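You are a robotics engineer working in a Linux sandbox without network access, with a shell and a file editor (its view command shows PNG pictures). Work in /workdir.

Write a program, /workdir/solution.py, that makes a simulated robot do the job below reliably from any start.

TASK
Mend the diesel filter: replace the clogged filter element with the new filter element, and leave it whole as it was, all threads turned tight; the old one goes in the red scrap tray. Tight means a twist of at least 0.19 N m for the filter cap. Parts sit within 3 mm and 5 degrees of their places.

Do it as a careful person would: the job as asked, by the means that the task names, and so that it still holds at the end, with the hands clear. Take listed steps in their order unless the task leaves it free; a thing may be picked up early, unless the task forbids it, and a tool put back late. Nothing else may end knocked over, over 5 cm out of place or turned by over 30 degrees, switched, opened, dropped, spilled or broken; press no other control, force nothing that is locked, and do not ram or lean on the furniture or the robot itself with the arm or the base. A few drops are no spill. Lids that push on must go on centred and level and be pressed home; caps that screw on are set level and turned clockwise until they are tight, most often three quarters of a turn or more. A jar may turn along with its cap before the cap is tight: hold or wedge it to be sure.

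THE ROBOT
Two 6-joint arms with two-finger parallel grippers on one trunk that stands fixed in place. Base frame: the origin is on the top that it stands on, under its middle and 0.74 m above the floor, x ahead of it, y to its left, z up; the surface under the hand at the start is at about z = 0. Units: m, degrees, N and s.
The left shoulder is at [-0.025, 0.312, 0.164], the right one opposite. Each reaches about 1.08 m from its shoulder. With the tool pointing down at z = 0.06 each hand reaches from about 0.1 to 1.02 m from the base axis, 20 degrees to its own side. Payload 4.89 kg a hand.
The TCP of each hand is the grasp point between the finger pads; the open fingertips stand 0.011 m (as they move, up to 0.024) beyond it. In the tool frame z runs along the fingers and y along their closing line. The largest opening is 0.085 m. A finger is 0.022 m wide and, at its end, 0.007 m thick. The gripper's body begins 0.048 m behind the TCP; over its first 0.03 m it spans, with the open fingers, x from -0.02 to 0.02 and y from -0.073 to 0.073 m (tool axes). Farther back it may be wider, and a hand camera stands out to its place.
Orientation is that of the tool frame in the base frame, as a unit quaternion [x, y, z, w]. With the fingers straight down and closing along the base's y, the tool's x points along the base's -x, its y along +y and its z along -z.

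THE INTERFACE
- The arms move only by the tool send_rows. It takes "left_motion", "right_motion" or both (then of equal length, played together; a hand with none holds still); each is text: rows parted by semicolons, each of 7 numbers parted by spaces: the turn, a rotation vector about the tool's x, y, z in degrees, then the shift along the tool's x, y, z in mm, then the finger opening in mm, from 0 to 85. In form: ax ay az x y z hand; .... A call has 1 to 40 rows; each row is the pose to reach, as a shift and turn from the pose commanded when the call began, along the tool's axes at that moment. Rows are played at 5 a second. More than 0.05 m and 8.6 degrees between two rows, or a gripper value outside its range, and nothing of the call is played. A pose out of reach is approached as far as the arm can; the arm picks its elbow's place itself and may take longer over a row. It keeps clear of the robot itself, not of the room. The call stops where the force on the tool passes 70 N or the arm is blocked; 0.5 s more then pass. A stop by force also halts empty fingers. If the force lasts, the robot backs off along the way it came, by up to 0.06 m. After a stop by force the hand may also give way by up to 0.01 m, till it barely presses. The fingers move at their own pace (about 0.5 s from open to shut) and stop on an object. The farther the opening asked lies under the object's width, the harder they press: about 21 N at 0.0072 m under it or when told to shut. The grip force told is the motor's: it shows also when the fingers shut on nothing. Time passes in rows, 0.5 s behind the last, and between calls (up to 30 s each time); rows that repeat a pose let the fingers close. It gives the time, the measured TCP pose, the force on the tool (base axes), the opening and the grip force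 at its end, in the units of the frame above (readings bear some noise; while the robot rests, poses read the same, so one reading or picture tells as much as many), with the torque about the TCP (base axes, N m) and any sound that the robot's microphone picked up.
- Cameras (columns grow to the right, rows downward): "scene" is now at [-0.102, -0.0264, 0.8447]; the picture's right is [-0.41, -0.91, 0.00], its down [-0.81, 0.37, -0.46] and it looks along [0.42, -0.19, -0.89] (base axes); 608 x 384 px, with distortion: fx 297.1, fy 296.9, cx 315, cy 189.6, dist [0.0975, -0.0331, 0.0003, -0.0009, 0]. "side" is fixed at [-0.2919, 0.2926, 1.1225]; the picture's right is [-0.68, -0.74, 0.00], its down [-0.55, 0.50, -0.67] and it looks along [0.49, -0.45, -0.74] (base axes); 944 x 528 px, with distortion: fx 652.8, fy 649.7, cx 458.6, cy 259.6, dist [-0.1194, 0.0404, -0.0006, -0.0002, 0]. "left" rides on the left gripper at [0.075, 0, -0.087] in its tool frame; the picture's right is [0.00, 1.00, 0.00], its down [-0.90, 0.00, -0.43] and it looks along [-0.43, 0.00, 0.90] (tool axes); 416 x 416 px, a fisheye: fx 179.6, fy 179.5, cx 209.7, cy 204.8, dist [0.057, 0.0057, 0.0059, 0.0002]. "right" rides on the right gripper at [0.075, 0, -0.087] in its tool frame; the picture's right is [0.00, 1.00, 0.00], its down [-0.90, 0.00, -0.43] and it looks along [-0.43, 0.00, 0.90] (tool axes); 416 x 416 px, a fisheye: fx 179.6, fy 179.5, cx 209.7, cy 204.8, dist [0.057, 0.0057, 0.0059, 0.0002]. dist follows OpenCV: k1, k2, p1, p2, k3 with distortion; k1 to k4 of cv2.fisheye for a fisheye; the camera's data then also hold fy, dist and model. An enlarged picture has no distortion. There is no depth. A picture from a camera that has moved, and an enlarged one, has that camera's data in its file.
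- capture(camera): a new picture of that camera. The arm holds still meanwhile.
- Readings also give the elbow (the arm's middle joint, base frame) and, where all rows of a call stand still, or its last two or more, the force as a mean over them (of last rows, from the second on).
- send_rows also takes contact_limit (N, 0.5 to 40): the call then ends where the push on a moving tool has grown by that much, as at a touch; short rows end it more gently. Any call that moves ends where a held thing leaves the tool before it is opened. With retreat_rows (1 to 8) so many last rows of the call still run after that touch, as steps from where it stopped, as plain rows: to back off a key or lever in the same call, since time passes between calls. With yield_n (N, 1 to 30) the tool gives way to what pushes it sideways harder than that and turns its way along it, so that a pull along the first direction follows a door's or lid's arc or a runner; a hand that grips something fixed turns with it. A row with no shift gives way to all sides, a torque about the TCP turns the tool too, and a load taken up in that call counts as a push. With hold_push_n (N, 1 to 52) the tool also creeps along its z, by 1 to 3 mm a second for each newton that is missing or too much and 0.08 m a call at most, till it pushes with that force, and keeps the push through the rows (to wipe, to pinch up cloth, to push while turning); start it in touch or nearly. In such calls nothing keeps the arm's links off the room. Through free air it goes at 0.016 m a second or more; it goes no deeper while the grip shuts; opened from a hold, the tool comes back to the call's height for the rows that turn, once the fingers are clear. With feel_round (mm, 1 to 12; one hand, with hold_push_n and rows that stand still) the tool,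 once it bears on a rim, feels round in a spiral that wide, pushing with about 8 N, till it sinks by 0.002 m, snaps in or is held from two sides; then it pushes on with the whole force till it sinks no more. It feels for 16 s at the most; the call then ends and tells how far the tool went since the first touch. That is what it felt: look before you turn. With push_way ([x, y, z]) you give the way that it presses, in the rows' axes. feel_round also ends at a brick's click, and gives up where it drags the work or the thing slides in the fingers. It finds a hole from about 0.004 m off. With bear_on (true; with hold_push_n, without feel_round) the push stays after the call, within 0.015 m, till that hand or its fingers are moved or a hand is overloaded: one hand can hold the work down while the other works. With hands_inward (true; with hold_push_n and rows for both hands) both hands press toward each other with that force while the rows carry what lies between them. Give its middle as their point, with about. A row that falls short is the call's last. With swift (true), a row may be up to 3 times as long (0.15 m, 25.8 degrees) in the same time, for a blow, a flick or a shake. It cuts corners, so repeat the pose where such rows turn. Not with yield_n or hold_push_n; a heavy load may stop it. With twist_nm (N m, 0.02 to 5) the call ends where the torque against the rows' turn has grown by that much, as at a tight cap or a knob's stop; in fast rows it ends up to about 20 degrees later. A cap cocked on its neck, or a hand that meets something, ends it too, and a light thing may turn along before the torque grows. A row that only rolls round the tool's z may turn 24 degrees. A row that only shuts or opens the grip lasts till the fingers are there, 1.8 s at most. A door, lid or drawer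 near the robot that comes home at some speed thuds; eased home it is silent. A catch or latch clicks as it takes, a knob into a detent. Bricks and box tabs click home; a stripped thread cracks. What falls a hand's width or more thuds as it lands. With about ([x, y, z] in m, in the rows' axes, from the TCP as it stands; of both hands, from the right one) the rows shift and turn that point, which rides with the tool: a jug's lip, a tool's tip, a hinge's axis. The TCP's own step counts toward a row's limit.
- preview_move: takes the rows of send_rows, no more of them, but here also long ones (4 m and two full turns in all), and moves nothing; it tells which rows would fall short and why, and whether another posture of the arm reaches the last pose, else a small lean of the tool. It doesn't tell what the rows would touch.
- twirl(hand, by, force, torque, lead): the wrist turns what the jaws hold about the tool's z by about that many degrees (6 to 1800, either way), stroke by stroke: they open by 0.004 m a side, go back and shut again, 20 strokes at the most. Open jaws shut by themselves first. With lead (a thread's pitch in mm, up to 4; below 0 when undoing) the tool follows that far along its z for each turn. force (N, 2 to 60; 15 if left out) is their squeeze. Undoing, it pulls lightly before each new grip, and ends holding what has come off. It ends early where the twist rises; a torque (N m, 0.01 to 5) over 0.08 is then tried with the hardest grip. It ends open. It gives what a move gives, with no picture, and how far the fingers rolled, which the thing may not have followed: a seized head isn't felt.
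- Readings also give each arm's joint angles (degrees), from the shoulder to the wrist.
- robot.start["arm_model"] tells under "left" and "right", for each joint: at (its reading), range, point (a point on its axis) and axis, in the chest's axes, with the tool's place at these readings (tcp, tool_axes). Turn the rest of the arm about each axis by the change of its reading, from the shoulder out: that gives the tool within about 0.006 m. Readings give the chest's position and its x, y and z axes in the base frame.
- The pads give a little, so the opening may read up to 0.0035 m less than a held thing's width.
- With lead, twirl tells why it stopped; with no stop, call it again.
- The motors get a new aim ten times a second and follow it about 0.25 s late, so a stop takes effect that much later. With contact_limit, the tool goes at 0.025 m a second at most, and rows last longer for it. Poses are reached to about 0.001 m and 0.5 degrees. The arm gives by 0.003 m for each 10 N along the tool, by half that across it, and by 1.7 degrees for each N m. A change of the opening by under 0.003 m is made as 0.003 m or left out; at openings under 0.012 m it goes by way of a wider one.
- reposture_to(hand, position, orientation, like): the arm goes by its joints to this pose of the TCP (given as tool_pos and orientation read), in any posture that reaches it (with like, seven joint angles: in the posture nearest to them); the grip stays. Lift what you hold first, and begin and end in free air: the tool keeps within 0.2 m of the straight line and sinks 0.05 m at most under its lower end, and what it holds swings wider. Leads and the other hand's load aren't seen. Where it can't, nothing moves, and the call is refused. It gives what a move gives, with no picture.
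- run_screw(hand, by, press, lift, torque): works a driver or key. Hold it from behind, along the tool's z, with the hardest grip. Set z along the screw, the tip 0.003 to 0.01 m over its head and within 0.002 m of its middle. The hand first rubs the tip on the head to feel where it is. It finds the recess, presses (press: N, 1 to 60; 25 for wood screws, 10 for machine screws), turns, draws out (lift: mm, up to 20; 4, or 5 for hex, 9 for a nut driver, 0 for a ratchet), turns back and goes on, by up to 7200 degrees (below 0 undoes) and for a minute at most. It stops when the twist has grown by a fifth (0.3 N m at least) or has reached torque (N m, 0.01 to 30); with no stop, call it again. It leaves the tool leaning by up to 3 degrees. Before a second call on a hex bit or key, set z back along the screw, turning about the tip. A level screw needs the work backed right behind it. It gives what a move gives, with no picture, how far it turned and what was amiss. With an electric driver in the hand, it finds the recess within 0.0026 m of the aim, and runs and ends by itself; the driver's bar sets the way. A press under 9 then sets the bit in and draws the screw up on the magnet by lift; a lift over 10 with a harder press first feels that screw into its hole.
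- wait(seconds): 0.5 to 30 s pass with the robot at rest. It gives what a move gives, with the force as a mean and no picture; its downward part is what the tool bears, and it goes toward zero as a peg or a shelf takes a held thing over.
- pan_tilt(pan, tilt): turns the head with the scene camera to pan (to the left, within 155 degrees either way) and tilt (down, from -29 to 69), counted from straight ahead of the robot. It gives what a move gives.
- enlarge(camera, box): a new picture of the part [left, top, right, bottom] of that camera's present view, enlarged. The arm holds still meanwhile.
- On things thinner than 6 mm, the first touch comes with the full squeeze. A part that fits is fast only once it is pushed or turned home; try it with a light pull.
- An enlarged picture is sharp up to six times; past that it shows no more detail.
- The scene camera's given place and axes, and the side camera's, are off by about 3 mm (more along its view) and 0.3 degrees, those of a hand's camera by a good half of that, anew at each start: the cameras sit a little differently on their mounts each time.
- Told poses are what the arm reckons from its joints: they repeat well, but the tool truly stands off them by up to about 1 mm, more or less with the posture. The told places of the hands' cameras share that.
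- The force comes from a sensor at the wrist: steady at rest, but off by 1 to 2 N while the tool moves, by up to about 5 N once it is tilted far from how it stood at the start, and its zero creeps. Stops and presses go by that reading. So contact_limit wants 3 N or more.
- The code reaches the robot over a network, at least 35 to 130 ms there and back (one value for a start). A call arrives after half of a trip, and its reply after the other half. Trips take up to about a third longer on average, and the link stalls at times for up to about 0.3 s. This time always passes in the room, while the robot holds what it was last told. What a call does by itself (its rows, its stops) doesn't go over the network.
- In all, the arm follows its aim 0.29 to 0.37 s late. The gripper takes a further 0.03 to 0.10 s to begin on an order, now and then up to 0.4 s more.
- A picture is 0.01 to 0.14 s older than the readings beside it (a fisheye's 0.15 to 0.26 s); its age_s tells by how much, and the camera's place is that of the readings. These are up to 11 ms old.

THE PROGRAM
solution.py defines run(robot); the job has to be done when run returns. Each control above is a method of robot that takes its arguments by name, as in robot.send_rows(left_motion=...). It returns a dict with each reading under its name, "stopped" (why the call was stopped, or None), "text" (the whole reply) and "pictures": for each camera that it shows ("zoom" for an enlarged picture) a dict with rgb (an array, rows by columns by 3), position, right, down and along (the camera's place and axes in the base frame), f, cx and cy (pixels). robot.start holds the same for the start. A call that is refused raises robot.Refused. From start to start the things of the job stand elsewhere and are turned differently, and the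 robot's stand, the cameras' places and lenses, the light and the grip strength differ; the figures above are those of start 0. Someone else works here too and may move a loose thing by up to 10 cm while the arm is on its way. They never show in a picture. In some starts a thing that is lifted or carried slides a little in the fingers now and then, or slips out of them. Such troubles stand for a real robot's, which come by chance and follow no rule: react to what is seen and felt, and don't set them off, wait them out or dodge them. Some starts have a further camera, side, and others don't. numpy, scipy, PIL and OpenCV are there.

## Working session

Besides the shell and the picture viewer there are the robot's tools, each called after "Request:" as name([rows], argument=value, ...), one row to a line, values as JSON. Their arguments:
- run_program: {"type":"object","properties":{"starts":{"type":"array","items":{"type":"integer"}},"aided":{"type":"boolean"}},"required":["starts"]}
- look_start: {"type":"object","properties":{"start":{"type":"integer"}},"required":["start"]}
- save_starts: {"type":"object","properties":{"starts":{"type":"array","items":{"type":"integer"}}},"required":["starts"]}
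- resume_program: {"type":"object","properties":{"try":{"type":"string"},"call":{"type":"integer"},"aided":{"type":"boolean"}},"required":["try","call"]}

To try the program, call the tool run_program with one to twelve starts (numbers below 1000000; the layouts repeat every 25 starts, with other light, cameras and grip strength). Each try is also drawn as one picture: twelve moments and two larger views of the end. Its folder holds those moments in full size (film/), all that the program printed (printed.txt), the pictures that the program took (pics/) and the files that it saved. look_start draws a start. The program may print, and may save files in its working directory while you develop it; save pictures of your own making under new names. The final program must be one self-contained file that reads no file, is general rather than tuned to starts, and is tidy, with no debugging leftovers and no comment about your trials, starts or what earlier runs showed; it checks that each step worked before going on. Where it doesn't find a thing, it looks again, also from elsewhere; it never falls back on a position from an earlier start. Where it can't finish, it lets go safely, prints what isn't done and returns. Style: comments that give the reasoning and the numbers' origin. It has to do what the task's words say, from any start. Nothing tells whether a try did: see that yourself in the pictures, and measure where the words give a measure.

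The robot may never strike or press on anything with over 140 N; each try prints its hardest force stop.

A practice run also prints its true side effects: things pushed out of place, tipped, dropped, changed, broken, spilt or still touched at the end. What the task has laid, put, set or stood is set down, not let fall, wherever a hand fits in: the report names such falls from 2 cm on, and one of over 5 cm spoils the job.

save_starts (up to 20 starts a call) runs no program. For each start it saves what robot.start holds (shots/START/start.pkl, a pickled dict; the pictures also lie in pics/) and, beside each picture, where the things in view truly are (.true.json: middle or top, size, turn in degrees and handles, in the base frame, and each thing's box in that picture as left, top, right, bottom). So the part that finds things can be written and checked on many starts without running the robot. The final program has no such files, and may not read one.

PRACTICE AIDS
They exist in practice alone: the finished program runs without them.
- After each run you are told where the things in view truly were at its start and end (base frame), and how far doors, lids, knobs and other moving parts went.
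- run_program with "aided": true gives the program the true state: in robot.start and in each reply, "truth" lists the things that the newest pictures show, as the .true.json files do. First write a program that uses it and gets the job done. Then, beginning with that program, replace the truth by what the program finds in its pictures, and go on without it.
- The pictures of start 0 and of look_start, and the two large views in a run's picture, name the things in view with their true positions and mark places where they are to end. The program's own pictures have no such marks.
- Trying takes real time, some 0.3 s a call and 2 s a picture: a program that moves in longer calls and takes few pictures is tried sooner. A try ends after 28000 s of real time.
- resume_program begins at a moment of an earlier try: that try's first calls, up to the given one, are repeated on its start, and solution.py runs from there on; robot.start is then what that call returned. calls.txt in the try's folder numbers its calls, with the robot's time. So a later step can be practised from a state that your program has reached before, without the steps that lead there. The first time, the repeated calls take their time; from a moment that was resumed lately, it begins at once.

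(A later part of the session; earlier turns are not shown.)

```bash
cd /workdir && cat src/c_vision.py src/d_hand.py
```

```text
# ---------------------------------------------------------------------------------------------
# Seeing. A guess at a thing's pose is judged by drawing it into the picture: by colours in the
# wide picture, which finds it, and by edges in an enlarged one, which measures it.
# ---------------------------------------------------------------------------------------------

FISHEYE_FIELD = 1.1                                # rad from its axis; beyond is the black border
BENCH_LOW, BENCH_HIGH = (0.0, -0.6), (0.66, 0.42)  # the grey-green top in front of the robot

Found = namedtuple("Found", "score pose")


def ramp(value, zero, one):
    return np.clip((value - zero) / (one - zero), 0, 1)


def best_of(found):
    return max(found, key=lambda one: one.score)


def sample(image, pixels):
    """The image's values at a table of pixels; zero outside it."""
    return cv2.remap(image, pixels.astype(np.float32), None, cv2.INTER_LINEAR)


def on_bench(points):
    return np.all((points[..., :2] >= BENCH_LOW) & (points[..., :2] <= BENCH_HIGH), -1)


def bench_grid(step):
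    xs, ys = (np.arange(low, high, step) for low, high in zip(BENCH_LOW, BENCH_HIGH))
    return np.array(list(itertools.product(xs, ys, [0.0])))


class View:
    """One picture with its camera; things are the others that may show in it."""

    def __init__(self, picture, shift, things):
        self.picture, self.things = picture, things
        self.origin = np.array(picture["position"]) + shift
        self.axes = np.stack([picture[axis] for axis in ("right", "down", "along")], 1)
        self.rgb = picture["rgb"].astype(np.float32)

    def pixels(self, rays):
        """Column and row for directions from the camera; far outside for those out of its field."""
        camera = self.picture
        local = rays @ self.axes
        off = np.hypot(local[..., :1], local[..., 1:2]) + 1e-12
        angle = np.arctan2(off, local[..., 2:])
        if camera.get("model") == "fisheye":
            radius = angle * np.polyval([*camera["dist"][::-1], 1], angle ** 2)
        else:
            radius = np.tan(angle)
        radius = np.where(angle < FISHEYE_FIELD, radius, 10)
        focal = camera["f"], camera.get("fy", camera["f"])
        return local[..., :2] * (radius / off) * focal + (camera["cx"], camera["cy"])

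    def backdrop(self, rays, without=None):
        """Depth and colour that the known things give along the rays."""
        depth, colour = cast([], self.origin, rays)
        directions = unit(rays)
        for thing in self.things:
            if thing.pose is None or thing is without:
                continue
            way = thing.centre() - self.origin
            near = (directions @ way) ** 2 > way @ way - 1.5 * thing.radius ** 2
            its_depth, its_colour = thing.cast(thing.pose, self.origin, rays[near])
            colour[near] = np.where(its_depth < depth[near], its_colour, colour[near])
            depth[near] = np.minimum(depth[near], its_depth)
        return depth, colour

    @cached_property
    def colours(self):
        """How well each pixel fits each colour, from 0 to 1.

        Exposure and colour cast vary, so all is told against the bench in the same picture. In
        logarithms, the bench keeps its red/green within 0.03, black and white things have 0.09
        more of it even where they glare, the tray 1.6; new pleats have 1.0 more of green/blue.
        """
        logs = np.log(cv2.GaussianBlur(self.rgb, (0, 0), 0.7) + 8)
        rays = bench_grid(0.02)[None] - self.origin
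        seen = sample(logs, self.pixels(rays))
        logs = logs - np.median(seen[seen.any(-1) & (self.backdrop(rays)[1] == BENCH)], 0)
        light, redder, yellower = logs.mean(2), logs[..., 0] - logs[..., 1], logs[..., 1] - logs[..., 2]
        red, yellow = ramp(redder, 0.4, 0.8), ramp(yellower, 0.3, 0.6)
        plain = (1 - red) * (1 - yellow)
        burnt_out = ramp(self.rgb[..., 1], 235, 248)
        bench = plain * ramp(redder, 0.065, 0.035) * ramp(light, -0.85, -0.55) * (1 - burnt_out)
        black = (plain - bench) * ramp(light, 0.3, -0.3)
        paper = (plain - bench) * ramp(light, -1.5, 0) * ramp(yellower, 0.12, 0.06)
        return np.dstack([bench, black, yellow * (1 - red), red * (1 - yellow), paper, np.ones_like(paper)])


def colour_fit(views, thing, count, poses):
    """From 0 to 1 for each pose: all the thing's colours show, and they end at its outline.

    A fan of count rays covers the thing and a margin round it. Its parts are multiplied, so
    neither a large dark patch nor a picture printed on the white leaflet passes for it.
    """
    k = np.arange(count) + 0.5
    fan = 1.2 * thing.radius * np.sqrt(k / count) * np.exp(2.39996j * k)   # golden angle: even spread
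    own = sorted({solid.colour for solid in thing.solids} - {OTHER})
    fits, counts = np.zeros((2, len(own) + 1, len(poses.p)))
    for view in views:
        way = thing.centre(poses) - view.origin
        across = unit(np.cross(way, view.axes[:, 1]))
        rays = (way[:, None] + across[:, None] * fan.real[:, None]
                + unit(np.cross(way, across))[:, None] * fan.imag[:, None])
        depth, colour = thing.cast(poses, view.origin, rays)
        back_depth, back_colour = view.backdrop(rays, thing)
        shows = depth < back_depth
        seen = sample(view.colours, view.pixels(rays))
        fit = np.take_along_axis(seen, np.where(shows, colour, back_colour)[..., None], -1)[..., 0]
        # Only the bench and the tray are backgrounds against which a colour proves anything.
        telling = np.isin(back_colour, (BENCH, RED)) & (seen[..., OTHER] > 0.99)
        parts = np.array([shows & (colour == c) for c in own] + [~shows]) & telling
        fits += (parts * fit).sum(-1)
        counts += parts.sum(-1)
    few = 0.01 * count   # a part that hardly shows counts neither for nor against
    return ((fits + few) / (counts + few)).prod(0) * ramp(counts[:-1].sum(0), 0, 0.15 * count)


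def freedoms(shifts, turns=()):
    """Ways in which a pose may vary, one a row: a shift, then a rotation vector in rad."""
    return np.array([[*shift, 0, 0, 0] for shift in shifts] + [[0, 0, 0, *vector] for vector in turns])


def varied(thing, pose, moves):
    """A stack of poses, one for each move; turns are about the thing's centre."""
    R = Rotation.from_rotvec(moves[:, 3:]).as_matrix() @ pose.R
    return Pose(thing.centre(pose) + moves[:, :3] - R @ thing.middle, R)


def climb(score, thing, pose, free, halvings):
    """Pattern search from a pose, with steps that are halved so often. Gives (score, pose)."""
    moves = np.array(list(itertools.product((0, -1, 1), repeat=len(free)))) @ free
    for size in 0.5 ** np.arange(halvings + 1):
        for _ in range(10):
            poses = varied(thing, pose, moves * size)
            scores = score(poses)
            pose = poses.pick(np.argmax(scores))
            if np.argmax(scores) == 0:
                break
    return Found(scores.max(), pose)


def search(views, thing, rests, spots):
    """The best fit of a thing that rests in one of these ways near one of these spots."""
    poses = Pose(np.concatenate([spots + rest.p for rest in rests]),
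                 np.repeat([rest.R for rest in rests], len(spots), 0))
    for count, keep in ((30, 600), (200, 4)):   # a sparse fan weeds out the bare bench quickly
        poses = poses.pick(np.argsort(-colour_fit(views, thing, count, poses))[:keep])
    free = freedoms([X * thing.radius, Y * thing.radius], [Z] if len(rests) > 1 else []) / 8
    score = partial(colour_fit, views, thing, 900)
    return best_of(climb(score, thing, poses.pick(k), free, 3) for k in range(len(poses.p)))


class Rims:
    """The stretches of a thing's rims that the camera sees near a pose, and the picture's edges."""

    def __init__(self, view, thing, pose, blur):
        self.view, self.thing = view, thing
        angles = np.arange(blur, 360, 2 * blur)
        points, beside = (np.concatenate([rim.points(angles + ahead) for rim in thing.rims]) for ahead in (0, 0.1))
        rays = pose.outward(points) - view.origin
        # The points lie at depth 1 along their rays; whatever comes earlier hides them.
        shows = np.minimum(thing.cast(pose, view.origin, rays)[0], view.backdrop(rays, thing)[0]) > 0.995
        self.points, self.beside = points[shows], beside[shows]
        smooth, level = (cv2.GaussianBlur(view.rgb + 30, (0, 0), sigma) for sigma in (blur, 4 * blur))
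        self.slopes = [slope * blur / level for slope in np.gradient(smooth, axis=(1, 0))]

    def drawn(self, poses):
        """Pixels of the points, and the rims' normals there."""
        pixels, beside = (self.view.pixels(poses.outward(points) - self.view.origin)
                          for points in (self.points, self.beside))
        return pixels, unit(beside - pixels)[..., ::-1] * (1, -1)

    def score(self, poses):
        """From 0 to 1. It levels off above a step of about 8 % in brightness, so that many edges
        in the right direction count for more than a few strong ones."""
        pixels, normals = self.drawn(poses)
        across, down = (sample(slope, pixels) for slope in self.slopes)
        along_normal = np.linalg.norm(across * normals[..., :1] + down * normals[..., 1:], axis=-1)
        return (along_normal / (np.sqrt((across ** 2 + down ** 2).sum(-1)) + 0.03)).mean(-1)

    def settle(self, pose, free, step):
        """Climbs with the freedoms remixed so that each moves the rims by about step pixels:
        a shift along the line of sight hardly shows, and would stall the search."""
        pixels, normals = self.drawn(pose)
        moved = ((self.drawn(varied(self.thing, pose, free / 100))[0] - pixels) * normals).sum(-1) * 100
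        squares, mixes = np.linalg.eigh(moved @ moved.T / len(pixels))
        return climb(self.score, self.thing, pose, step * (mixes / np.sqrt(squares + 4)).T @ free, 2)


def edge_fit(view, thing, pose, free):
    """Lays a thing's rims on the picture's edges, within plus or minus the freedoms of a pose."""
    rims = Rims(view, thing, pose, blur=3.5)
    if len(rims.points) < 15:
        return Found(0.0, pose)
    poses = varied(thing, pose, (2 * qmc.Halton(len(free), scramble=False).random(2500) - 1) @ free)
    found = [rims.settle(poses.pick(k), free, 3.0) for k in np.argsort(-rims.score(poses))[:6]]
    rims = Rims(view, thing, pose, blur=1.4)
    return best_of(rims.settle(guess.pose, free, 0.8) for guess in found)


# ---------------------------------------------------------------------------------------------
# Moving. The fingers always close along a level line, so a stance of five numbers tells a tool
# pose: x, y, z, the yaw (0: camera toward the robot; not wrapped, as the last joint has stops)
# and the lean about the closing line (above 0: the camera on the upper side).
# ---------------------------------------------------------------------------------------------

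OPEN = 0.085
ROW_SHIFT, ROW_TURN = 0.035, 7.5   # a row may have 0.05 m and 8.6 degrees
ROLL = 150                         # used of the last joint's 175 degrees either way
ARM_REACH = 0.808                  # upper arm and forearm, 0.817 m, just short of straight

# Balls (x, y, z, radius in the tool frame) that cover the fingers, the body and the camera.
HAND_BALLS = np.array(
    [(0, side * y, z, radius) for side in (-1, 1)
     for y, z, radius in ((0.044, 0.003, 0.012), (0.048, -0.02, 0.014), (0.053, -0.05, 0.022))]
    + [(0, 0, z, 0.047) for z in (-0.1, -0.14, -0.18)] + [(0.08, 0, -0.103, 0.028), (-0.045, 0, -0.12, 0.028)])


class Unfinished(Exception):
    """The job cannot go on."""


class Mishap(Exception):
    """A move went wrong in a way that a new look and a new try can mend."""


def stance(point, yaw, lean=0.0):
    return np.array([*point, yaw, lean], float)


def tool_pose(stances):
    return Pose(stances[..., :3], turn(Z, stances[..., 3]) @ turn(Y, 180 + stances[..., 4]))


def raised(stances, z):
    """The same stances, at that height at least."""
    return np.maximum(stances, [-np.inf, -np.inf, z, -np.inf, -np.inf])


def steps(corners, shift):
    """Stances along straight lines through the corners, the first one left out."""
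    lines = []
    for start, end in zip(corners, corners[1:]):
        way = end - start
        count = int(np.ceil(max(np.linalg.norm(way[:3]) / shift, np.linalg.norm(way[3:]) / ROW_TURN)))
        lines.append(np.linspace(start, end, count + 1)[1:])
    return np.concatenate(lines + [corners[-1][None]])


class Hand:
    def __init__(self, robot, side):
        self.robot, self.side, self.reading = robot, side, robot.start
        self.opening = OPEN
        model = robot.start["arm_model"][side]
        self.base = np.add(robot.start["chest position"], model["point"][0])
        self.sense = model["axis"][0][2]   # the two arms count their joints opposite ways

    def read(self, name):
        return np.array(self.reading[f"{self.side}_{name}"])

    @property
    def pose(self):
        return Pose(self.read("tool_pos"), Rotation.from_quat(self.read("orientation")).as_matrix())

    @property
    def stance(self):
        (p, R), joints = self.pose, self.read("joint angles")
        about = self.sense * (joints[0] - joints[-1])
        return stance(p, about + wrap(bearing(R[:, 1]) - 90 - about), np.degrees(np.arcsin(R[2, 0])))

    def wrist(self, stances):
        """The places of the three wrist joints, and the bearing of the arm's upright plane.

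        From the arm model: the first lies 0.242 m behind the TCP and 0.134 m beside that plane,
        the second 0.1 m farther, square to the tool, the third across in the plane itself.
        """
        along = tool_pose(stances).R[..., 2]
        first = stances[..., :3] - 0.242 * along
        x, y, _ = np.moveaxis(first - self.base, -1, 0)
        plane = np.degrees(np.arctan2(y, x) + np.arcsin(np.minimum(0.134 / np.hypot(x, y), 1)))
        across = turn(Z, plane) @ Y
        second = first + 0.1 * unit(np.cross(across, along))
        return np.stack([first, second, second + 0.134 * across], -2), plane

    def middle_yaw(self, point):
        """The yaw at which the last joint is in the middle of its range."""
        return self.wrist(stance(point, 0))[1]

    def reaches(self, stances):
        joints, plane = self.wrist(stances)
        stretch = np.linalg.norm(joints[..., 2, :] - self.base, axis=-1)
        return (stretch > 0.2) & (stretch < ARM_REACH) & (np.abs(stances[..., 3] - plane) < ROLL + 15)

    def send(self, moves, **stops):
        """Plays rows of a turn (degrees) and a shift (m). True if the call was stopped."""
        rows = [[*move[:3], *np.multiply(move[3:], 1000), self.opening * 1000] for move in moves]
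        text = "; ".join(" ".join(f"{number:.3f}" for number in row) for row in rows)
        self.reading = self.robot.send_rows(**{f"{self.side}_motion": text}, **stops)
        return self.reading["stopped"] is not None

    def go(self, *corners, shift=ROW_SHIFT, **stops):
        """Goes straight through the stances. True if it was stopped on the way."""
        path = steps([self.stance, *corners], shift)
        for part in np.array_split(path, -(-len(path) // 23)):   # 23 rows stay under half a turn
            here, there = self.pose, tool_pose(part)
            turns = Rotation.from_matrix(here.R.T @ there.R).as_rotvec(degrees=True)
            if self.send(np.hstack([turns, here.inward(there.p)]), **stops):
                return True
        return False

    def feel(self, goal, newtons):
        """Goes slowly (0.02 m/s) toward a stance. True if it touched something."""
        return self.go(goal, shift=0.004, contact_limit=newtons)

    def grip(self, opening):
        self.opening = min(opening, OPEN)
        self.send(np.zeros((3, 6)))

    def screw(self, degrees, per_row, pitch=PITCH, **stops):
        """Rolls about the tool's axis, clockwise from above, and follows the cap's thread."""
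        angles = np.linspace(0, degrees, max(int(np.ceil(abs(degrees) / per_row)), 1) + 1)[1:]
        return self.send([[0, 0, angle, 0, 0, pitch * angle / 360] for angle in angles], **stops)
```

```bash
cd /workdir && cat src/e_bench.py
```

```text
# ---------------------------------------------------------------------------------------------
# Finding, taking and putting things with the left hand and its camera.
# ---------------------------------------------------------------------------------------------

TRIES = 6
SHARP = 0.69       # edge fit: rims on their own edges give 0.72 or more
HIGH_Z = 0.38      # TCP well over the leaflet (0.265 m), the tallest thing about
CARRY_Z = STANDPIPE_Z + 0.03   # foot of a carried part, with room for a slide in the fingers
ROOM = 0.02        # wanted between the hand and other things

# From any two neighbours among these the camera sees most of the bench, and from different sides.
STATIONS = [stance((0.36, 0.05, HIGH_Z), 0), stance((0.25, -0.22, 0.36), 0), stance((0.42, -0.15, 0.36), -90),
            stance((0.2, 0.0, 0.33), -150), stance((0.42, 0.15, 0.36), 45)]


class Worker:
    def __init__(self, robot):
        self.robot, self.hand, self.other_hand = robot, Hand(robot, "left"), Hand(robot, "right")
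        self.housing, self.cap, self.tray, self.leaflet = make_housing(), make_cap(), make_tray(), make_leaflet()
        self.old = make_element("clogged element", BLACK, found_at=0.62)
        self.new = make_element("new element", YELLOW, found_at=0.38)
        self.things = [self.housing, self.cap, self.old, self.new, self.tray, self.leaflet,
                       make_trunk([self.hand.base, self.other_hand.base])]
        self.first_view, self.first_pose = View(robot.start["pictures"]["left"], 0, []), self.hand.pose
        self.camera_shift = np.zeros(3)   # true less told place of the camera, in the tool frame
        self.stations = itertools.cycle(STATIONS)
        self.overview = []                # the latest pictures from the stations
        self.held = self.in_hand = None   # the part in the fingers, and its pose in the tool frame

    # ----- looking

    def view(self, picture):
        gripper = make_gripper(self.hand.pose, self.hand.read("gripper_width"))
        return View(picture, self.hand.pose.R @ self.camera_shift, [*self.things, gripper])

    def look(self):
        return self.view(self.robot.capture(camera="left")["pictures"]["left"])

    def look_closely(self, point, radius=0.062):
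        ray = (self.first_pose @ self.hand.pose.inverse()).outward(point[None])[0] - self.first_view.origin
        middle = self.first_view.pixels(ray)
        half = radius * self.first_view.picture["f"] / np.linalg.norm(ray)
        box = [int(edge) for edge in (*(middle - half), *(middle + half))]
        return self.view(self.robot.enlarge(camera="left", box=box)["pictures"]["zoom"])

    def in_tray(self, points):
        return np.all(np.abs(self.tray.pose.inward(points)[..., :2]) < TRAY_INSIDE, -1)

    def in_housing(self, part):
        return apart(part.pose.p, self.housing.pose.p) < 0.02

    def find(self, views, thing, within=np.inf):
        """Looks for a thing in wide pictures, within that distance of where it was."""
        spots = bench_grid(thing.radius / 4)
        if thing.pose:
            spots = spots[apart(spots.T, thing.centre()) < within]
        if isinstance(thing, Part) and self.tray.pose:
            spots[self.in_tray(spots), 2] = TRAY_FLOOR_Z
        found = search(views, thing, thing.rests, spots)
        if isinstance(thing, Part):
            found = best_of([found, search(views, thing, thing.fallen, spots)])
        if found.score >= thing.found_at:
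            thing.pose = found.pose
        return found.score >= thing.found_at

    def survey(self, *things):
        """Looks over the whole bench, from one station after another, till the things are found."""
        missing, self.overview = things, []
        for _ in range(len(STATIONS) + 1):
            self.travel(next(self.stations))
            self.overview = [*self.overview[-1:], self.look()]
            if len(self.overview) == 2:
                missing = [thing for thing in missing if not self.find(self.overview, thing)]
                if missing in ([], [self.leaflet]):
                    return
        raise Unfinished("not found: " + ", ".join(thing.name for thing in missing))

    def measure(self, part, guess, ranges, tilts=()):
        """Refines a guess at a part's pose in an enlarged picture. False if it isn't there."""
        view = self.look_closely(part.centre(guess))
        found = edge_fit(view, part, guess, freedoms(ranges, [*tilts, *part.spin(guess)]))
        there = found.score >= SHARP and np.linalg.norm(part.centre(found.pose) - part.centre(guess)) < 0.02
        if there:
            part.pose = found.pose
        return there

    def hover(self, point):
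        """Brings the open hand 0.05 m over a point, from where the camera sees what is under it."""
        self.travel(self.choose([stance(point + 0.05 * Z, yaw, lean)
                                 for yaw in self.yaws(point) for lean in (0, -20, 20)]))

    def locate(self, part):
        """Goes over a part and measures where it is now, wherever it has been moved or has fallen."""
        axis = self.housing.pose.p
        if apart(part.centre(), axis) < 0.05:
            self.hover(at(axis, part.housing_z[1] + part.size[2]))
            if self.measure(part, upright(at(axis, np.mean(part.housing_z))), np.diag([0.004, 0.004, 0.008])):
                return
            if not self.find([self.look()], part, within=0.2):
                self.survey(part)
        for _ in range(2 * TRIES):
            expected = part.centre()
            self.hover(at(expected, part.size[2]))
            if not self.find([self.look()], part, within=0.15):
                self.survey(part)
                continue
            # Only two pictures in a row that agree show that the part is at rest.
            rough = part.centre()
            if apart(rough, expected) > 0.015:
                continue
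            if part.pose.tilt() < 45 and self.measure(part, part.pose, [0.008 * X, 0.008 * Y]):
                expected = part.centre()
            if apart(rough, expected) < 0.003:
                return
        raise Unfinished(f"the {part.name} could not be located")

    def check_hold(self):
        """Sees how the part sits in the fingers now. False if it cannot be fitted like that."""
        tool = self.hand.pose
        x, y, z = tool.R.T
        if not self.measure(self.held, tool @ self.in_hand, [0.01 * x, 0.002 * y, 0.012 * z], tilts=[0.3 * y]):
            return False
        self.in_hand = tool.inverse() @ self.held.pose
        return abs(self.upright_lean()) < 10   # beyond that a fingertip would meet the housing

    # ----- getting about

    def clearance(self, stances, ignore=None):
        """The least distance of the hand and wrist from the bench and the known things."""
        centres = np.concatenate([tool_pose(stances).outward(HAND_BALLS[:, :3]), self.hand.wrist(stances)[0]], -2)
        return (self.gaps(centres, ignore) - [*HAND_BALLS[:, 3], 0.06, 0.06, 0.06]).min(-1)

    def gaps(self, points, ignore=None):
        others = [thing for thing in self.things if thing.pose and thing not in (self.held, ignore)]
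        return np.min([points[..., 2], *(thing.distance(points) for thing in others)], 0)

    def yaws(self, point):
        return self.hand.middle_yaw(point) + np.arange(-ROLL, ROLL + 1, 10)

    def merits(self, stances, ignore=None):
        """Room counts most, up to 1.5 ROOM; then an upright tool; then a short turn."""
        room = np.min([self.clearance(stances + stance(Z * up, 0), ignore) for up in (0, 0.03, 0.06)], 0)
        effort = 5e-4 * np.abs(stances[:, 4]) + 2e-5 * np.abs(stances[:, 3] - self.hand.stance[3])
        merits = np.where(self.hand.reaches(stances) & (room > 0), np.minimum(room, 1.5 * ROOM) - effort, -np.inf)
        if not np.isfinite(merits).any():
            raise Unfinished(f"the hand cannot get to {stances[0, :3].round(2)}")
        return merits

    def choose(self, stances):
        return stances[np.argmax(self.merits(np.array(stances)))]

    def travel(self, goal):
        """Goes to a stance by the first route that has room: straight, arched, or up, across
        and down; if need be it turns the hand out over the middle of the bench."""
        start = self.hand.stance
        middle = (start + goal) / 2
        routes = [[goal]]
        for z in max(start[2], goal[2]) + np.array([0, 0.04, 0.08, 0.14, 0.25]):
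            up, down = raised(start, z), raised(goal, z)
            turning = [stance((0.25, middle[1], z), *end[3:]) for end in (start, goal)]
            routes += [[raised(middle, z), goal], [up, down, goal], [up, *turning, down, goal]]
        rooms = []
        for route in routes:
            path = steps([start, *route], 0.01)
            room = self.clearance(path)
            if self.held:
                foot = Rim(self.held.size[0] / 2, 0).points(np.arange(0, 360, 30))
                room = np.minimum(room, self.gaps(tool_pose(path).outward(self.in_hand.outward(foot))).min(-1))
            wanted = min(ROOM, room[0] - 0.003, room[-1] - 0.003)
            rooms.append(min(room.min() - wanted, 0) if self.hand.reaches(path).all() else -np.inf)
            if rooms[-1] == 0:
                break
        if max(rooms) < -ROOM:
            raise Unfinished(f"no free way to {goal[:3].round(2)}")
        stopped = self.hand.go(*routes[np.argmax(rooms)])
        self.check_grip()
        if stopped:
            raise Mishap(f"the arm was stopped on its way ({self.hand.reading['stopped']})")

    def rise(self, z):
        """Straight up to that height, or as near as the arm reaches."""
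        path = steps([self.hand.stance, raised(self.hand.stance, z)], 0.005)
        self.hand.go(path[max(self.hand.reaches(path).sum() - 1, 0)], shift=0.015)
        self.check_grip()

    # ----- taking and putting

    def grip(self, part):
        """Asks for 15 mm less than the part's width: the full squeeze, and a loss shows plainly."""
        self.hand.grip(part.grip_width - 0.015)
        self.held, self.in_hand = part, self.hand.pose.inverse() @ part.pose
        self.check_grip()

    def check_grip(self):
        part = self.held
        if part:
            part.pose = self.hand.pose @ self.in_hand
            if abs(self.hand.read("gripper_width") - part.grip_width) > 0.006:
                self.held = None
                raise Mishap(f"the {part.name} is not in the fingers")

    def release(self):
        self.held = None
        self.hand.grip(OPEN)

    def grasps(self, part):
        """Pairs of a stance that takes the part and the part's pose as that stance takes it."""
        pose = part.pose
        if pose.tilt() < 45:
            point = pose.p + part.grip_height * Z
            leans = [0] if self.in_housing(part) else [0, -25, 25]
            return [(stance(point, yaw, lean), pose) for yaw in self.yaws(point) for lean in leans]
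        # A fallen part is taken aslant from its top end, a little off its middle so that this end
        # clears the gripper's body; leaning as far the other way then stands it up.
        flipped = pose @ Pose(2 * part.middle, turn(Y, 180))
        return [(stance(part.centre() + 0.01 * way.R[:, 2] + 0.004 * Z, bearing(way.R[:, 2]) + yaw, lean), way)
                for way in ([pose, flipped] if part.reversible else [pose])
                for yaw, lean in ((-180, -45), (180, -45), (-360, 45), (0, 45))]

    def reach_for(self, part):
        """Lowers the open fingers round a part that has just been located, and grips it."""
        stances, poses = zip(*self.grasps(part))
        best = np.argmax(self.merits(np.array(stances), ignore=part))
        part.pose = poses[best]
        self.travel(raised(stances[best], part.centre()[2] + part.size[2] / 2 + 0.02))
        if self.hand.feel(stances[best], 6):
            raise Mishap(f"the fingers touched something on their way round the {part.name}")
        self.grip(part)

    def lift(self):
        self.rise(self.hand.pose.p[2] + CARRY_Z - self.held.pose.p[2])

    def upright_lean(self):
        """The lean of the tool at which the held part is upright."""
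        x, _, z = self.in_hand.R[:, 2]
        return np.degrees(np.arctan2(x, -z))

    def holding_at(self, foot, yaw):
        """The stance that has the held part upright with its foot there."""
        goal = stance(foot, yaw, self.upright_lean())
        goal[:3] -= tool_pose(goal).R @ self.in_hand.p
        return goal

    def put(self, places, over_z, exact=False):
        """Sets the held part down by feel, from the height over_z, at the first of the places
        that suits the hand. False, and still holding it, if it did not get there."""
        options = [(place, yaw) for place in places for yaw in self.yaws(place)]
        merits = self.merits(np.array([self.holding_at(place, yaw) for place, yaw in options]))
        merits[~self.hand.reaches(np.array([self.holding_at(at(place, over_z), yaw) for place, yaw in options]))] -= 1
        place, yaw = options[np.argmax(merits - 1e-4 * np.repeat(range(len(places)), len(options) // len(places)))]
        self.travel(self.holding_at(at(place, over_z), yaw))
        if not self.check_hold() and exact:
            return False
        self.travel(self.holding_at(at(place, over_z - 0.015), yaw))
        # It aims 5 mm deeper, as the arm gives by 2 mm before the touch is felt.
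        self.hand.feel(self.holding_at(place - 0.005 * Z, yaw), 5)
        self.check_grip()
        if self.held.pose.p[2] > place[2] + 0.01:
            self.lift()
            return False
        top = place[2] + self.held.size[2]
        self.release()
        self.rise(top + 0.05)
        return True

    def free_places(self):
        """Places on bare bench with room all round, the best first."""
        spots = bench_grid(0.03)
        around = spots[:, None] + np.concatenate([Rim(r, 0).points(np.arange(0, 360, 45)) for r in (0.025, 0.06)])
        bare = np.max([sample(view.colours, view.pixels(around - view.origin))[..., BENCH]
                       for view in self.overview], 0).min(-1) > 0.5
        spots = spots[bare & on_bench(around).all(-1) & (apart(spots.T, self.hand.base) > 0.38)]
        room = np.min([thing.distance(spots + z * Z) for thing in self.things if thing.pose and thing is not self.held
                       for z in (0.02, 0.1)], 0)
        return spots[np.argsort(0.1 * apart(spots.T, self.housing.pose.p) - np.minimum(room, 0.14))[:3]]

    def set_aside(self):
        """The slow way down begins above the tallest loose part, in case one has been moved there."""
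        if not self.put(self.free_places(), over_z=0.115):
            self.survey(*[thing for thing in (self.tray, self.new, self.cap)
                          if thing is not self.held and not self.in_housing(thing)])
            if not self.put(self.free_places(), over_z=0.115):
                raise Unfinished(f"no free place for the {self.held.name}")
```

```bash
cd /workdir && cat src/f_job.py; cat dev/harness.py; cat dev/build.py
```

```text
# ---------------------------------------------------------------------------------------------
# The job. Each step looks first, acts only if there is something left to do, and is repeated
# till a look shows that it is done; so a mishap only means another round.
# ---------------------------------------------------------------------------------------------

TIGHT = 0.19     # N m, from the task
SEAL = 0.15      # N m more than the running thread takes: the cap has met its seal
HOME = 0.45      # N m; squeezing the seal takes up to 0.38, then the cap bears on the housing


class FilterChange(Worker):
    def clear_right_arm(self):
        """Swings the idle arm up and round to the back, which also turns its shoulder away."""
        hand = self.other_hand
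        start = raised(hand.stance, HIGH_Z)
        angle, radius = bearing(start[:3] - hand.base), apart(start, hand.base)
        arc = [stance(at(hand.base, start[2]) + turn(Z, a) @ X * r, start[3] + a - angle)
               for a, r in np.linspace((angle, radius), (-140, 0.48), 2 + int(abs(angle + 140) / 4))]
        if hand.go(*arc, shift=0.045):
            raise Unfinished("the right arm was stopped on its way aside")
        self.rise(HIGH_Z)
        return True

    def find_everything(self):
        """The housing's axis is measured from two opposite sides: the mean is free of the camera's
        mounting error, and the difference tells that error."""
        cap_on = [solid.shifted(CAP_SEAT_Z * Z) for solid in self.cap.solids]
        closed = replace(self.housing, solids=self.housing.solids + cap_on)
        self.things.append(closed)
        self.survey(self.tray, self.leaflet, closed, self.new)
        guess, seen = upright(at(closed.pose.p, CAP_SEAT_Z)), []
        over = at(guess.p, 0.2)
        for yaw in self.hand.middle_yaw(over) + np.array([60, -120]):
            self.travel(stance(over, yaw))
            self.things.remove(closed)
            if self.measure(self.cap, guess, 0.012 * np.eye(3)):
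                guess = self.cap.pose
                seen.append((guess.p, self.hand.pose.R))
            self.things.append(closed)
        self.things.remove(closed)
        if len(seen) < 2:
            self.cap.pose = None
            return False
        foot = at(np.mean([p for p, _ in seen], 0), CAP_SEAT_Z)
        self.camera_shift = np.mean([(foot - p) @ R for p, R in seen], 0)
        self.housing.pose, self.cap.pose = Pose(at(foot, 0), closed.pose.R), Pose(foot, guess.R)
        self.old.pose = upright(at(foot, ELEMENT_SEAT_Z))
        return True

    def regrip_cap(self, roll):
        """Takes the cap on the housing's axis, with the last joint at that angle."""
        grip = at(self.housing.pose.p, self.cap.pose.p[2] + self.cap.grip_height)
        goal = stance(grip, self.hand.middle_yaw(grip) + roll)
        if self.held:
            self.release()
        else:
            self.travel(stance(grip + 0.05 * Z, self.hand.stance[3]))
        self.hand.screw(self.hand.stance[3] - goal[3], per_row=20, pitch=0)
        if self.hand.feel(goal, 6):
            raise Mishap("the fingers touched something on their way round the filter cap")
        self.grip(self.cap)

    def unscrew(self):
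        """After each stroke a light pull tells whether the thread still holds: 6 N bend the arm
        by 2 mm, a free cap follows all the way."""
        for _ in range(TRIES + 1):
            self.regrip_cap(-ROLL)
            if self.hand.screw(-2 * ROLL, per_row=20, twist_nm=1.5):
                raise Mishap(f"the cap does not turn ({self.hand.reading['stopped']})")
            self.check_grip()
            before = self.hand.stance
            self.hand.go(raised(before, before[2] + 0.006), shift=0.001, contact_limit=6)
            if self.hand.pose.p[2] > before[2] + 0.004:
                return
        raise Unfinished("the cap does not come off")

    def take_off_cap(self):
        self.locate(self.cap)
        if self.in_housing(self.cap):
            self.unscrew()
        elif self.in_tray(self.cap.centre()[None]):
            self.reach_for(self.cap)
        else:
            return True
        self.lift()
        self.set_aside()
        return False

    def tray_places(self):
        """Places that leave the element 8 mm from the tray's walls, the middle first."""
        play = TRAY_INSIDE - self.old.size[0] / 2 - 0.008
        offsets = sorted(itertools.product(*np.linspace(-play, play, 5).T, [TRAY_FLOOR_Z]), key=np.linalg.norm)
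        return self.tray.pose.outward(np.array(offsets))

    def scrap_old_element(self):
        self.locate(self.old)
        if not self.find([self.look()], self.tray, within=0.15):
            self.survey(self.tray)
        if self.in_tray(self.old.centre()[None]):
            return True
        self.reach_for(self.old)
        self.lift()
        if not (self.check_hold() and self.put(self.tray_places(), over_z=0.055)):
            self.set_aside()
        return False

    def fit(self, part):
        """Takes a part from the bench to the housing; if it sits badly in the fingers or does not
        go in, it is stood on the bench for a new grip."""
        self.reach_for(part)
        self.lift()
        place = at(self.housing.pose.p, part.housing_z[1])
        if not (self.check_hold() and self.put([place], over_z=CARRY_Z, exact=True)):
            self.set_aside()

    def fit_new_element(self):
        self.locate(self.new)
        if self.in_housing(self.new) and self.new.pose.p[2] < ELEMENT_SEAT_Z + 0.005:
            return True
        self.fit(self.new)
        return False

    def screw_on_cap(self):
        self.locate(self.cap)
        if apart(self.cap.pose.p, self.housing.pose.p) > 0.004:
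            self.fit(self.cap)
            return False
        twist = self.tighten()
        self.release()
        self.rise(CAP_SEAT_Z + self.cap.size[2] + 0.05)
        self.locate(self.cap)
        if twist > 1.3 * TIGHT and self.in_housing(self.cap) and self.cap.pose.p[2] < CAP_SEAT_Z + 0.003:
            print(f"The cap is home, tightened with {twist:.2f} N m.")
            return True
        self.unscrew()
        self.lift()
        self.set_aside()
        return False

    def tighten(self):
        """Turns the cap down, and gives the twist that it bears at the end."""
        zero = self.hand.read("moment")[2]
        for stroke in range(TRIES + 1):
            self.regrip_cap(ROLL)
            push = {"hold_push_n": 5} if stroke == 0 else {}   # so that the thread takes
            sealed = self.hand.screw(2 * ROLL, per_row=15, twist_nm=SEAL, **push)
            self.check_grip()
            if sealed or self.hand.read("moment")[2] - zero > SEAL:
                break
        else:
            return 0.0
        if self.hand.read("joint angles")[-1] < 50 - ROLL:
            self.regrip_cap(0)
        # Against the housing each degree adds 0.6 N m, so the rest goes a degree at a time.
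        for _ in range(50):
            self.hand.screw(1, per_row=0.5)
            twist = self.hand.read("moment")[2] - zero
            if twist > HOME:
                break
        self.check_grip()
        return twist

    def withdraw(self):
        self.travel(STATIONS[0])
        return True

    def complete(self, step):
        for _ in range(TRIES + 1):
            try:
                if step():
                    return
            except Mishap as mishap:
                print(f"Trying again: {mishap}.")
                self.let_go()
        raise Unfinished("too many tries")

    def let_go(self):
        """Opens the fingers only where what they hold is borne, and lifts the hand clear."""
        if self.held and self.held.pose.p[2] > (self.held.housing_z[1] if self.in_housing(self.held) else 0) + 0.01:
            try:
                self.set_aside()
            except (Unfinished, Mishap, self.robot.Refused):
                if self.held:
                    self.hand.feel(self.hand.stance - stance(Z * self.held.pose.p[2], 0), 5)
        self.release()
        self.rise(0.2)


def run(robot):
    job = FilterChange(robot)
    plan = [(job.clear_right_arm, "making room"),
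            (job.find_everything, "finding the parts"),
            (job.take_off_cap, "taking off the cap"),
            (job.scrap_old_element, "putting the clogged element in the scrap tray"),
            (job.fit_new_element, "fitting the new element"),
            (job.screw_on_cap, "screwing the cap tight"),
            (job.withdraw, "taking the hand away")]
    for done, (step, _) in enumerate(plan):
        try:
            job.complete(step)
        except (Unfinished, robot.Refused) as reason:
            print(f"Stopped: {reason}. Not done: {'; '.join(what for _, what in plan[done:])}.")
            job.let_go()
            return
    print("The filter is mended.")


# ===== dev harness =====
import builtins, inspect, pickle, time, traceback
np.set_printoptions(precision=4,suppress=True,linewidth=200)
LOG=open('log.txt','w'); TRUTH={}; DATA=[]
NAMES={'filter cap':'filter cap','clogged element':'clogged filter element','new element':'new filter element','scrap tray':'scrap tray'}
def log(*a): builtins.print(*a,file=LOG,flush=True)
def print(*a): builtins.print(*a); log('PRINT',*a)
def who(): return '/'.join(f.function for f in inspect.stack(0)[::-1] if f.function not in ('run','_run','complete','who','call','send','<module>','wrapped','<listcomp>') and f.filename==who.__code__.co_filename)
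class Spy:
    def __init__(s,r): s.r=r; s.start=r.start; s.Refused=r.Refused; s.n=0; s.hook=None; s.last=r.start
    def __getattr__(s,name):
        def call(**kw):
            if s.hook: kw=s.hook(name,kw,who()) or kw
            o=getattr(s.r,name)(**kw); s.n+=1
            if name=='send_rows': s.last=o
            for t in o.get('truth',[]): TRUTH[t['name']]=t
            if name=='send_rows':
                k='left' if 'left_motion' in kw else 'right'; R=Rotation.from_quat(o[k+'_orientation']).as_matrix()
                snd=[x for x in o['text'].split('\n') if 'sound' in x or 'heard' in x or 'thud' in x]
                log(s.n,who(),'t',o['clock'],o[k+'_tool_pos'],'yaw %.0f lean %.1f'%(wrap(bearing(R[:,1])-90),np.degrees(np.arcsin(R[2,0]))),'j7',o[k+'_joint angles'][6],'F',o[k+'_force'],'M',o[k+'_moment'][2],'w',o[k+'_gripper_width'],(o['stopped'] or '')[:110],snd or '')
            elif o.get('pictures'): DATA.append(dict(tag=who(),n=s.n,pic=list(o['pictures'].values())[0],truth=o.get('truth'),pos=s.last['left_tool_pos'],quat=s.last['left_orientation'],width=s.last['left_gripper_width']))
            return o
        return call
def err(thing,pose):
    t=TRUTH.get(NAMES.get(thing.name))
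    return ('err %s true tilt %s'%(((thing.centre(pose)-t['centre'])*1000).round(1),t.get('tilt'))) if t and 'centre' in t else ''
def spy_fit(f,label):
    def wrapped(v,thing,*a):
        t0=time.process_time(); r=f(v,thing,*a)
        log('     ',label,who(),'|',thing.name,'%.2f'%r.score,thing.centre(r.pose),'tilt %.1f'%r.pose.tilt(),err(thing,r.pose),'%.1fs'%(time.process_time()-t0)); return r
    return wrapped
search=spy_fit(search,'SEARCH'); edge_fit=spy_fit(edge_fit,'EDGE')
_run=run
HOOK=None
def run(robot):
    s=Spy(robot)
    if HOOK: s.hook=HOOK(s)
    try: _run(s)
    except Exception: log(traceback.format_exc()); raise
    finally: pickle.dump(DATA,open('pics.pkl','wb'))
import glob,sys
src=''.join(open(f).read() for f in sorted(glob.glob('/workdir/src/*.py')))
open('/workdir/dev/sol.py','w').write(src)
if len(sys.argv)>1:
    extra=''.join(open(f).read() for f in sys.argv[1:] if f!='final')
    open('/workdir/solution.py','w').write(src+extra)
```

```bash
cd /workdir && python3 dev/build.py dev/harness.py && wc -l solution.py
```

```text
1118 solution.py
```

Request:
run_program(starts=[27,32,1,12,13,30,5,19,14,28,34,9], aided=true)

```text
start 27: the program ran to its end; ended at 285 s after 142 calls; force stops 0; side effects: none; picture: runs/014_start27/film.png
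truly, at the start (base frame, m): new filter element middle [0.227, -0.024, 0.043], turned -21.0 degrees; filter cap middle [0.31, -0.18, 0.111], turned -90.0 degrees; red scrap tray top [0.301, -0.402, 0.004], turned -58.0 degrees; sealed diesel additive bottle middle [0.7, -0.68, 0.11], turned -70.0 degrees; scrap tray middle [0.301, -0.402, 0.013], turned -58.0 degrees; leaflet middle [0.588, -0.252, 0.133], turned -71.0 degrees
truly, at the end (base frame, m): new filter element middle [0.309, -0.181, 0.073], turned -24.0 degrees; filter cap middle [0.31, -0.18, 0.111], turned 18.0 degrees; clogged filter element middle [0.299, -0.399, 0.047], turned -90.0 degrees; red scrap tray top [0.301, -0.402, 0.004], turned -58.0 degrees
The cap is home, tightened with 0.64 N m.
The filter is mended.

start 32: the program ran to its end; ended at 243 s after 120 calls; force stops 0; side effects: none; picture: runs/014_start32/film.png
truly, at the start (base frame, m): new filter element middle [0.222, -0.002, 0.043], turned 50.0 degrees; filter cap middle [0.21, -0.18, 0.111], turned -90.0 degrees; red scrap tray top [0.305, -0.368, 0.004], turned -69.0 degrees; sealed diesel additive bottle middle [0.6, -0.68, 0.11], turned -70.0 degrees; leaflet middle [0.529, -0.262, 0.133], turned -84.0 degrees; scrap tray middle [0.305, -0.368, 0.013], turned -69.0 degrees; silicone can middle [0.78, -0.55, 0.108], turned 69.0 degrees
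truly, at the end (base frame, m): new filter element middle [0.21, -0.181, 0.073], turned 51.0 degrees; filter cap middle [0.156, 0.156, 0.032], turned 22.0 degrees; clogged filter element middle [0.302, -0.366, 0.047], turned -86.0 degrees; red scrap tray top [0.305, -0.368, 0.004], turned -69.0 degrees; leaflet middle [0.529, -0.262, 0.133], turned -84.0 degrees; scrap tray middle [0.305, -0.368, 0.013], turned -69.0 degrees
Stopped: no free place for the filter cap. Not done: screwing the cap tight; taking the hand away.

start 1: the program ran to its end; ended at 292 s after 166 calls; force stops 0; side effects: none; picture: runs/014_start1/film.png
truly, at the start (base frame, m): new filter element middle [0.249, 0.074, 0.043], turned -17.0 degrees; filter cap middle [0.31, -0.08, 0.111], turned -90.0 degrees; red scrap tray top [0.424, -0.291, 0.004], turned -100.0 degrees; leaflet middle [0.617, -0.003, 0.133], turned -88.0 degrees; scrap tray middle [0.424, -0.291, 0.013], turned -100.0 degrees; sealed diesel additive bottle middle [0.7, -0.58, 0.11], turned -70.0 degrees; silicone can middle [0.88, -0.45, 0.108], turned 69.0 degrees
truly, at the end (base frame, m): new filter element middle [0.31, -0.081, 0.073], turned -15.0 degrees; filter cap middle [0.31, -0.08, 0.111], turned 2.0 degrees; clogged filter element middle [0.426, -0.289, 0.047], turned -93.0 degrees; red scrap tray top [0.424, -0.291, 0.004], turned -100.0 degrees; leaflet middle [0.617, -0.003, 0.133], turned -88.0 degrees
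The cap is home, tightened with 1.20 N m.
The filter is mended.

start 12: the program ran to its end; ended at 282 s after 144 calls; force stops 0; side effects: none; picture: runs/014_start12/film.png
truly, at the start (base frame, m): new filter element middle [0.193, -0.1, 0.043], turned 65.0 degrees; filter cap middle [0.31, -0.08, 0.111], turned -90.0 degrees; red scrap tray top [0.187, -0.244, 0.004], turned -93.0 degrees; sealed diesel additive bottle middle [0.7, -0.58, 0.11], turned -70.0 degrees; leaflet middle [0.635, -0.13, 0.133], turned -89.0 degrees; scrap tray middle [0.187, -0.244, 0.013], turned -93.0 degrees; silicone can middle [0.88, -0.45, 0.108], turned 69.0 degrees
truly, at the end (base frame, m): new filter element middle [0.309, -0.081, 0.073], turned 66.0 degrees; filter cap middle [0.31, -0.08, 0.111], turned 28.0 degrees; clogged filter element middle [0.189, -0.244, 0.047], turned -98.0 degrees; red scrap tray top [0.187, -0.244, 0.004], turned -93.0 degrees; leaflet middle [0.635, -0.13, 0.133], turned -89.0 degrees
The cap is home, tightened with 0.60 N m.
The filter is mended.

start 13: the program ran to its end; ended at 347 s after 189 calls; force stops 0; side effects: none; picture: runs/014_start13/film.png
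truly, at the start (base frame, m): new filter element middle [0.125, -0.093, 0.043], turned -161.0 degrees; filter cap middle [0.31, -0.08, 0.111], turned -90.0 degrees; red scrap tray top [0.4, -0.31, 0.004], turned -100.0 degrees; scrap tray middle [0.4, -0.31, 0.013], turned -100.0 degrees; leaflet middle [0.638, -0.172, 0.133], turned -94.0 degrees; sealed diesel additive bottle middle [0.7, -0.58, 0.11], turned -70.0 degrees
truly, at the end (base frame, m): new filter element middle [0.311, -0.08, 0.073], turned -162.0 degrees; filter cap middle [0.31, -0.08, 0.111], turned 34.0 degrees; clogged filter element middle [0.401, -0.308, 0.047], turned -96.0 degrees; red scrap tray top [0.4, -0.31, 0.004], turned -100.0 degrees
The cap is home, tightened with 0.70 N m.
The filter is mended.

start 30: the program crashed; ended at 183 s after 87 calls; force stops 0; side effects: df new is still touched; picture: runs/014_start30/film.png
truly, at the start (base frame, m): new filter element middle [0.089, -0.033, 0.043], turned -173.0 degrees; filter cap middle [0.31, -0.08, 0.111], turned -90.0 degrees; red scrap tray top [0.209, -0.284, 0.004], turned -82.0 degrees; leaflet middle [0.598, -0.06, 0.133], turned -100.0 degrees; sealed diesel additive bottle middle [0.7, -0.58, 0.11], turned -70.0 degrees; scrap tray middle [0.209, -0.284, 0.013], turned -82.0 degrees
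truly, at the end (base frame, m): new filter element middle [0.212, 0.007, 0.293], turned -114.0 degrees; filter cap middle [0.39, 0.12, 0.034], turned 35.0 degrees; clogged filter element middle [0.209, -0.282, 0.047], turned -108.0 degrees; red scrap tray top [0.209, -0.284, 0.004], turned -82.0 degrees; scrap tray middle [0.209, -0.284, 0.013], turned -82.0 degrees
Traceback (most recent call last):
  File "solution.py", line 1116, in run
    try: _run(s)
         ~~~~^^^
  File "solution.py", line 1071, in run
    job.complete(step)
    ~~~~~~~~~~~~^^^^^^
  File "solution.py", line 1041, in complete
    if step():
       ~~~~^^
  File "solution.py", line 991, in fit_new_element
    self.fit(self.new)
    ~~~~~~~~^^^^^^^^^^
  File "solution.py", line 985, in fit
    self.set_aside()
    ~~~~~~~~~~~~~~^^
  File "solution.py", line 866, in set_aside
    self.survey(*[thing for thing in (self.tray, self.new, self.cap)
    ~~~~~~~~~~~^^^^^^^^^^^^^^^^^^^^^^^^^^^^^^^^^^^^^^^^^^^^^^^^^^^^^
  File "solution.py", line 659, in survey
    missing = [thing for thing in missing if not self.find(self.overview, thing)]
                                                 ~~~~~~~~~^^^^^^^^^^^^^^^^^^^^^^
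  File "solution.py", line 647, in find
    found = best_of([found, search(views, thing, thing.fallen, spots)])
                            ~~~~~~^^^^^^^^^^^^^^^^^^^^^^^^^^^^^^^^^^^
  File "solution.py", line 1107, in wrapped
    t0=time.process_time(); r=f(v,thing,*a)
                              ~^^^^^^^^^^^^
  File "solution.py", line 409, in search
    poses = poses.pick(np.argsort(-colour_fit(views, thing, count, poses))[:keep])
                                   ~~~~~~~~~~^^^^^^^^^^^^^^^^^^^^^^^^^^^^
  File "solution.py", line 369, in colour_fit
    seen = sample(view.colours, view.pixels(rays))
  File "solution.py", line 280, in sample
    return cv2.remap(image, pixels.astype(np.float32), None, cv2.INTER_LINEAR)
           ~~~~~~~~~^^^^^^^^^^^^^^^^^^^^^^^^^^^^^^^^^^^^^^^^^^^^^^^^^^^^^^^^^^
cv2.error: OpenCV(4.12.0) /io/opencv/modules/imgproc/src/imgwarp.cpp:1713: error: (-215:Assertion failed) dst.cols < SHRT_MAX && dst.rows < SHRT_MAX && src.cols < SHRT_MAX && src.rows < SHRT_MAX in function 'remap'

start 5: the program ran to its end; ended at 327 s after 162 calls; force stops 0; side effects: none; picture: runs/014_start5/film.png
truly, at the start (base frame, m): new filter element middle [0.089, -0.033, 0.043], turned -173.0 degrees; filter cap middle [0.31, -0.08, 0.111], turned -90.0 degrees; red scrap tray top [0.209, -0.284, 0.004], turned -82.0 degrees; leaflet middle [0.598, -0.06, 0.133], turned -100.0 degrees; sealed diesel additive bottle middle [0.7, -0.58, 0.11], turned -70.0 degrees; scrap tray middle [0.209, -0.284, 0.013], turned -82.0 degrees
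truly, at the end (base frame, m): new filter element middle [0.311, -0.08, 0.073], turned -95.0 degrees; filter cap middle [0.31, -0.08, 0.111], turned 43.0 degrees; clogged filter element middle [0.21, -0.28, 0.047], turned -108.0 degrees; red scrap tray top [0.209, -0.284, 0.004], turned -82.0 degrees; leaflet middle [0.598, -0.06, 0.133], turned -100.0 degrees
The cap is home, tightened with 0.58 N m.
The filter is mended.

start 19: the program ran to its end; ended at 295 s after 149 calls; force stops 0; side effects: none; picture: runs/014_start19/film.png
truly, at the start (base frame, m): new filter element middle [0.142, -0.037, 0.043], turned -135.0 degrees; filter cap middle [0.31, -0.08, 0.111], turned -90.0 degrees; red scrap tray top [0.387, -0.295, 0.004], turned -58.0 degrees; leaflet middle [0.639, 0.016, 0.133], turned -90.0 degrees; sealed diesel additive bottle middle [0.7, -0.58, 0.11], turned -70.0 degrees; scrap tray middle [0.387, -0.295, 0.013], turned -58.0 degrees
truly, at the end (base frame, m): new filter element middle [0.31, -0.079, 0.073], turned -133.0 degrees; filter cap middle [0.31, -0.08, 0.111], turned 38.0 degrees; clogged filter element middle [0.387, -0.293, 0.047], turned -97.0 degrees; red scrap tray top [0.387, -0.295, 0.004], turned -58.0 degrees; leaflet middle [0.639, 0.016, 0.133], turned -90.0 degrees
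The cap is home, tightened with 0.92 N m.
The filter is mended.

start 14: the program ran to its end; ended at 321 s after 161 calls; force stops 0; side effects: none; picture: runs/014_start14/film.png
truly, at the start (base frame, m): new filter element middle [0.298, -0.009, 0.043], turned 109.0 degrees; filter cap middle [0.31, -0.18, 0.111], turned -90.0 degrees; red scrap tray top [0.168, -0.27, 0.004], turned -65.0 degrees; sealed diesel additive bottle middle [0.7, -0.68, 0.11], turned -70.0 degrees; leaflet middle [0.526, -0.269, 0.133], turned -99.0 degrees; silicone can middle [0.88, -0.55, 0.108], turned 69.0 degrees
truly, at the end (base frame, m): new filter element middle [0.31, -0.181, 0.073], turned 109.0 degrees; filter cap middle [0.31, -0.18, 0.111], turned 30.0 degrees; clogged filter element middle [0.191, -0.262, 0.047], turned -103.0 degrees; red scrap tray top [0.168, -0.27, 0.004], turned -65.0 degrees
The cap is home, tightened with 0.59 N m.
The filter is mended.

start 28: the program ran to its end; ended at 275 s after 143 calls; force stops 0; side effects: none; picture: runs/014_start28/film.png
truly, at the start (base frame, m): new filter element middle [0.248, -0.046, 0.043], turned -21.0 degrees; filter cap middle [0.31, -0.18, 0.111], turned -90.0 degrees; red scrap tray top [0.392, -0.386, 0.004], turned -111.0 degrees; scrap tray middle [0.392, -0.386, 0.013], turned -111.0 degrees; leaflet middle [0.604, -0.23, 0.133], turned -88.0 degrees; sealed diesel additive bottle middle [0.7, -0.68, 0.11], turned -70.0 degrees
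truly, at the end (base frame, m): new filter element middle [0.311, -0.179, 0.073], turned -25.0 degrees; filter cap middle [0.31, -0.18, 0.111], turned 7.0 degrees; clogged filter element middle [0.392, -0.384, 0.047], turned -94.0 degrees; red scrap tray top [0.392, -0.386, 0.004], turned -111.0 degrees
The cap is home, tightened with 0.46 N m.
The filter is mended.

start 34: the program ran to its end; ended at 285 s after 146 calls; force stops 0; side effects: none; picture: runs/014_start34/film.png
truly, at the start (base frame, m): new filter element middle [0.243, -0.046, 0.043], turned 33.0 degrees; filter cap middle [0.31, -0.18, 0.111], turned -90.0 degrees; red scrap tray top [0.225, -0.421, 0.004], turned -86.0 degrees; sealed diesel additive bottle middle [0.7, -0.68, 0.11], turned -70.0 degrees; leaflet middle [0.608, -0.273, 0.133], turned -89.0 degrees
truly, at the end (base frame, m): new filter element middle [0.31, -0.181, 0.073], turned 30.0 degrees; filter cap middle [0.31, -0.18, 0.111], turned 31.0 degrees; clogged filter element middle [0.246, -0.404, 0.047], turned -103.0 degrees; red scrap tray top [0.225, -0.421, 0.004], turned -86.0 degrees
The cap is home, tightened with 0.68 N m.
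The filter is mended.

start 9: the program ran to its end; ended at 274 s after 143 calls; force stops 0; side effects: none; picture: runs/014_start9/film.png
truly, at the start (base frame, m): new filter element middle [0.243, -0.046, 0.043], turned 33.0 degrees; filter cap middle [0.31, -0.18, 0.111], turned -90.0 degrees; red scrap tray top [0.225, -0.421, 0.004], turned -86.0 degrees; scrap tray middle [0.225, -0.421, 0.013], turned -86.0 degrees; leaflet middle [0.608, -0.273, 0.133], turned -89.0 degrees; sealed diesel additive bottle middle [0.7, -0.68, 0.11], turned -70.0 degrees
truly, at the end (base frame, m): new filter element middle [0.31, -0.18, 0.073], turned 29.0 degrees; filter cap middle [0.31, -0.18, 0.111], turned 30.0 degrees; clogged filter element middle [0.234, -0.407, 0.047], turned -126.0 degrees; red scrap tray top [0.225, -0.421, 0.004], turned -86.0 degrees
The cap is home, tightened with 0.60 N m.
The filter is mended.
```

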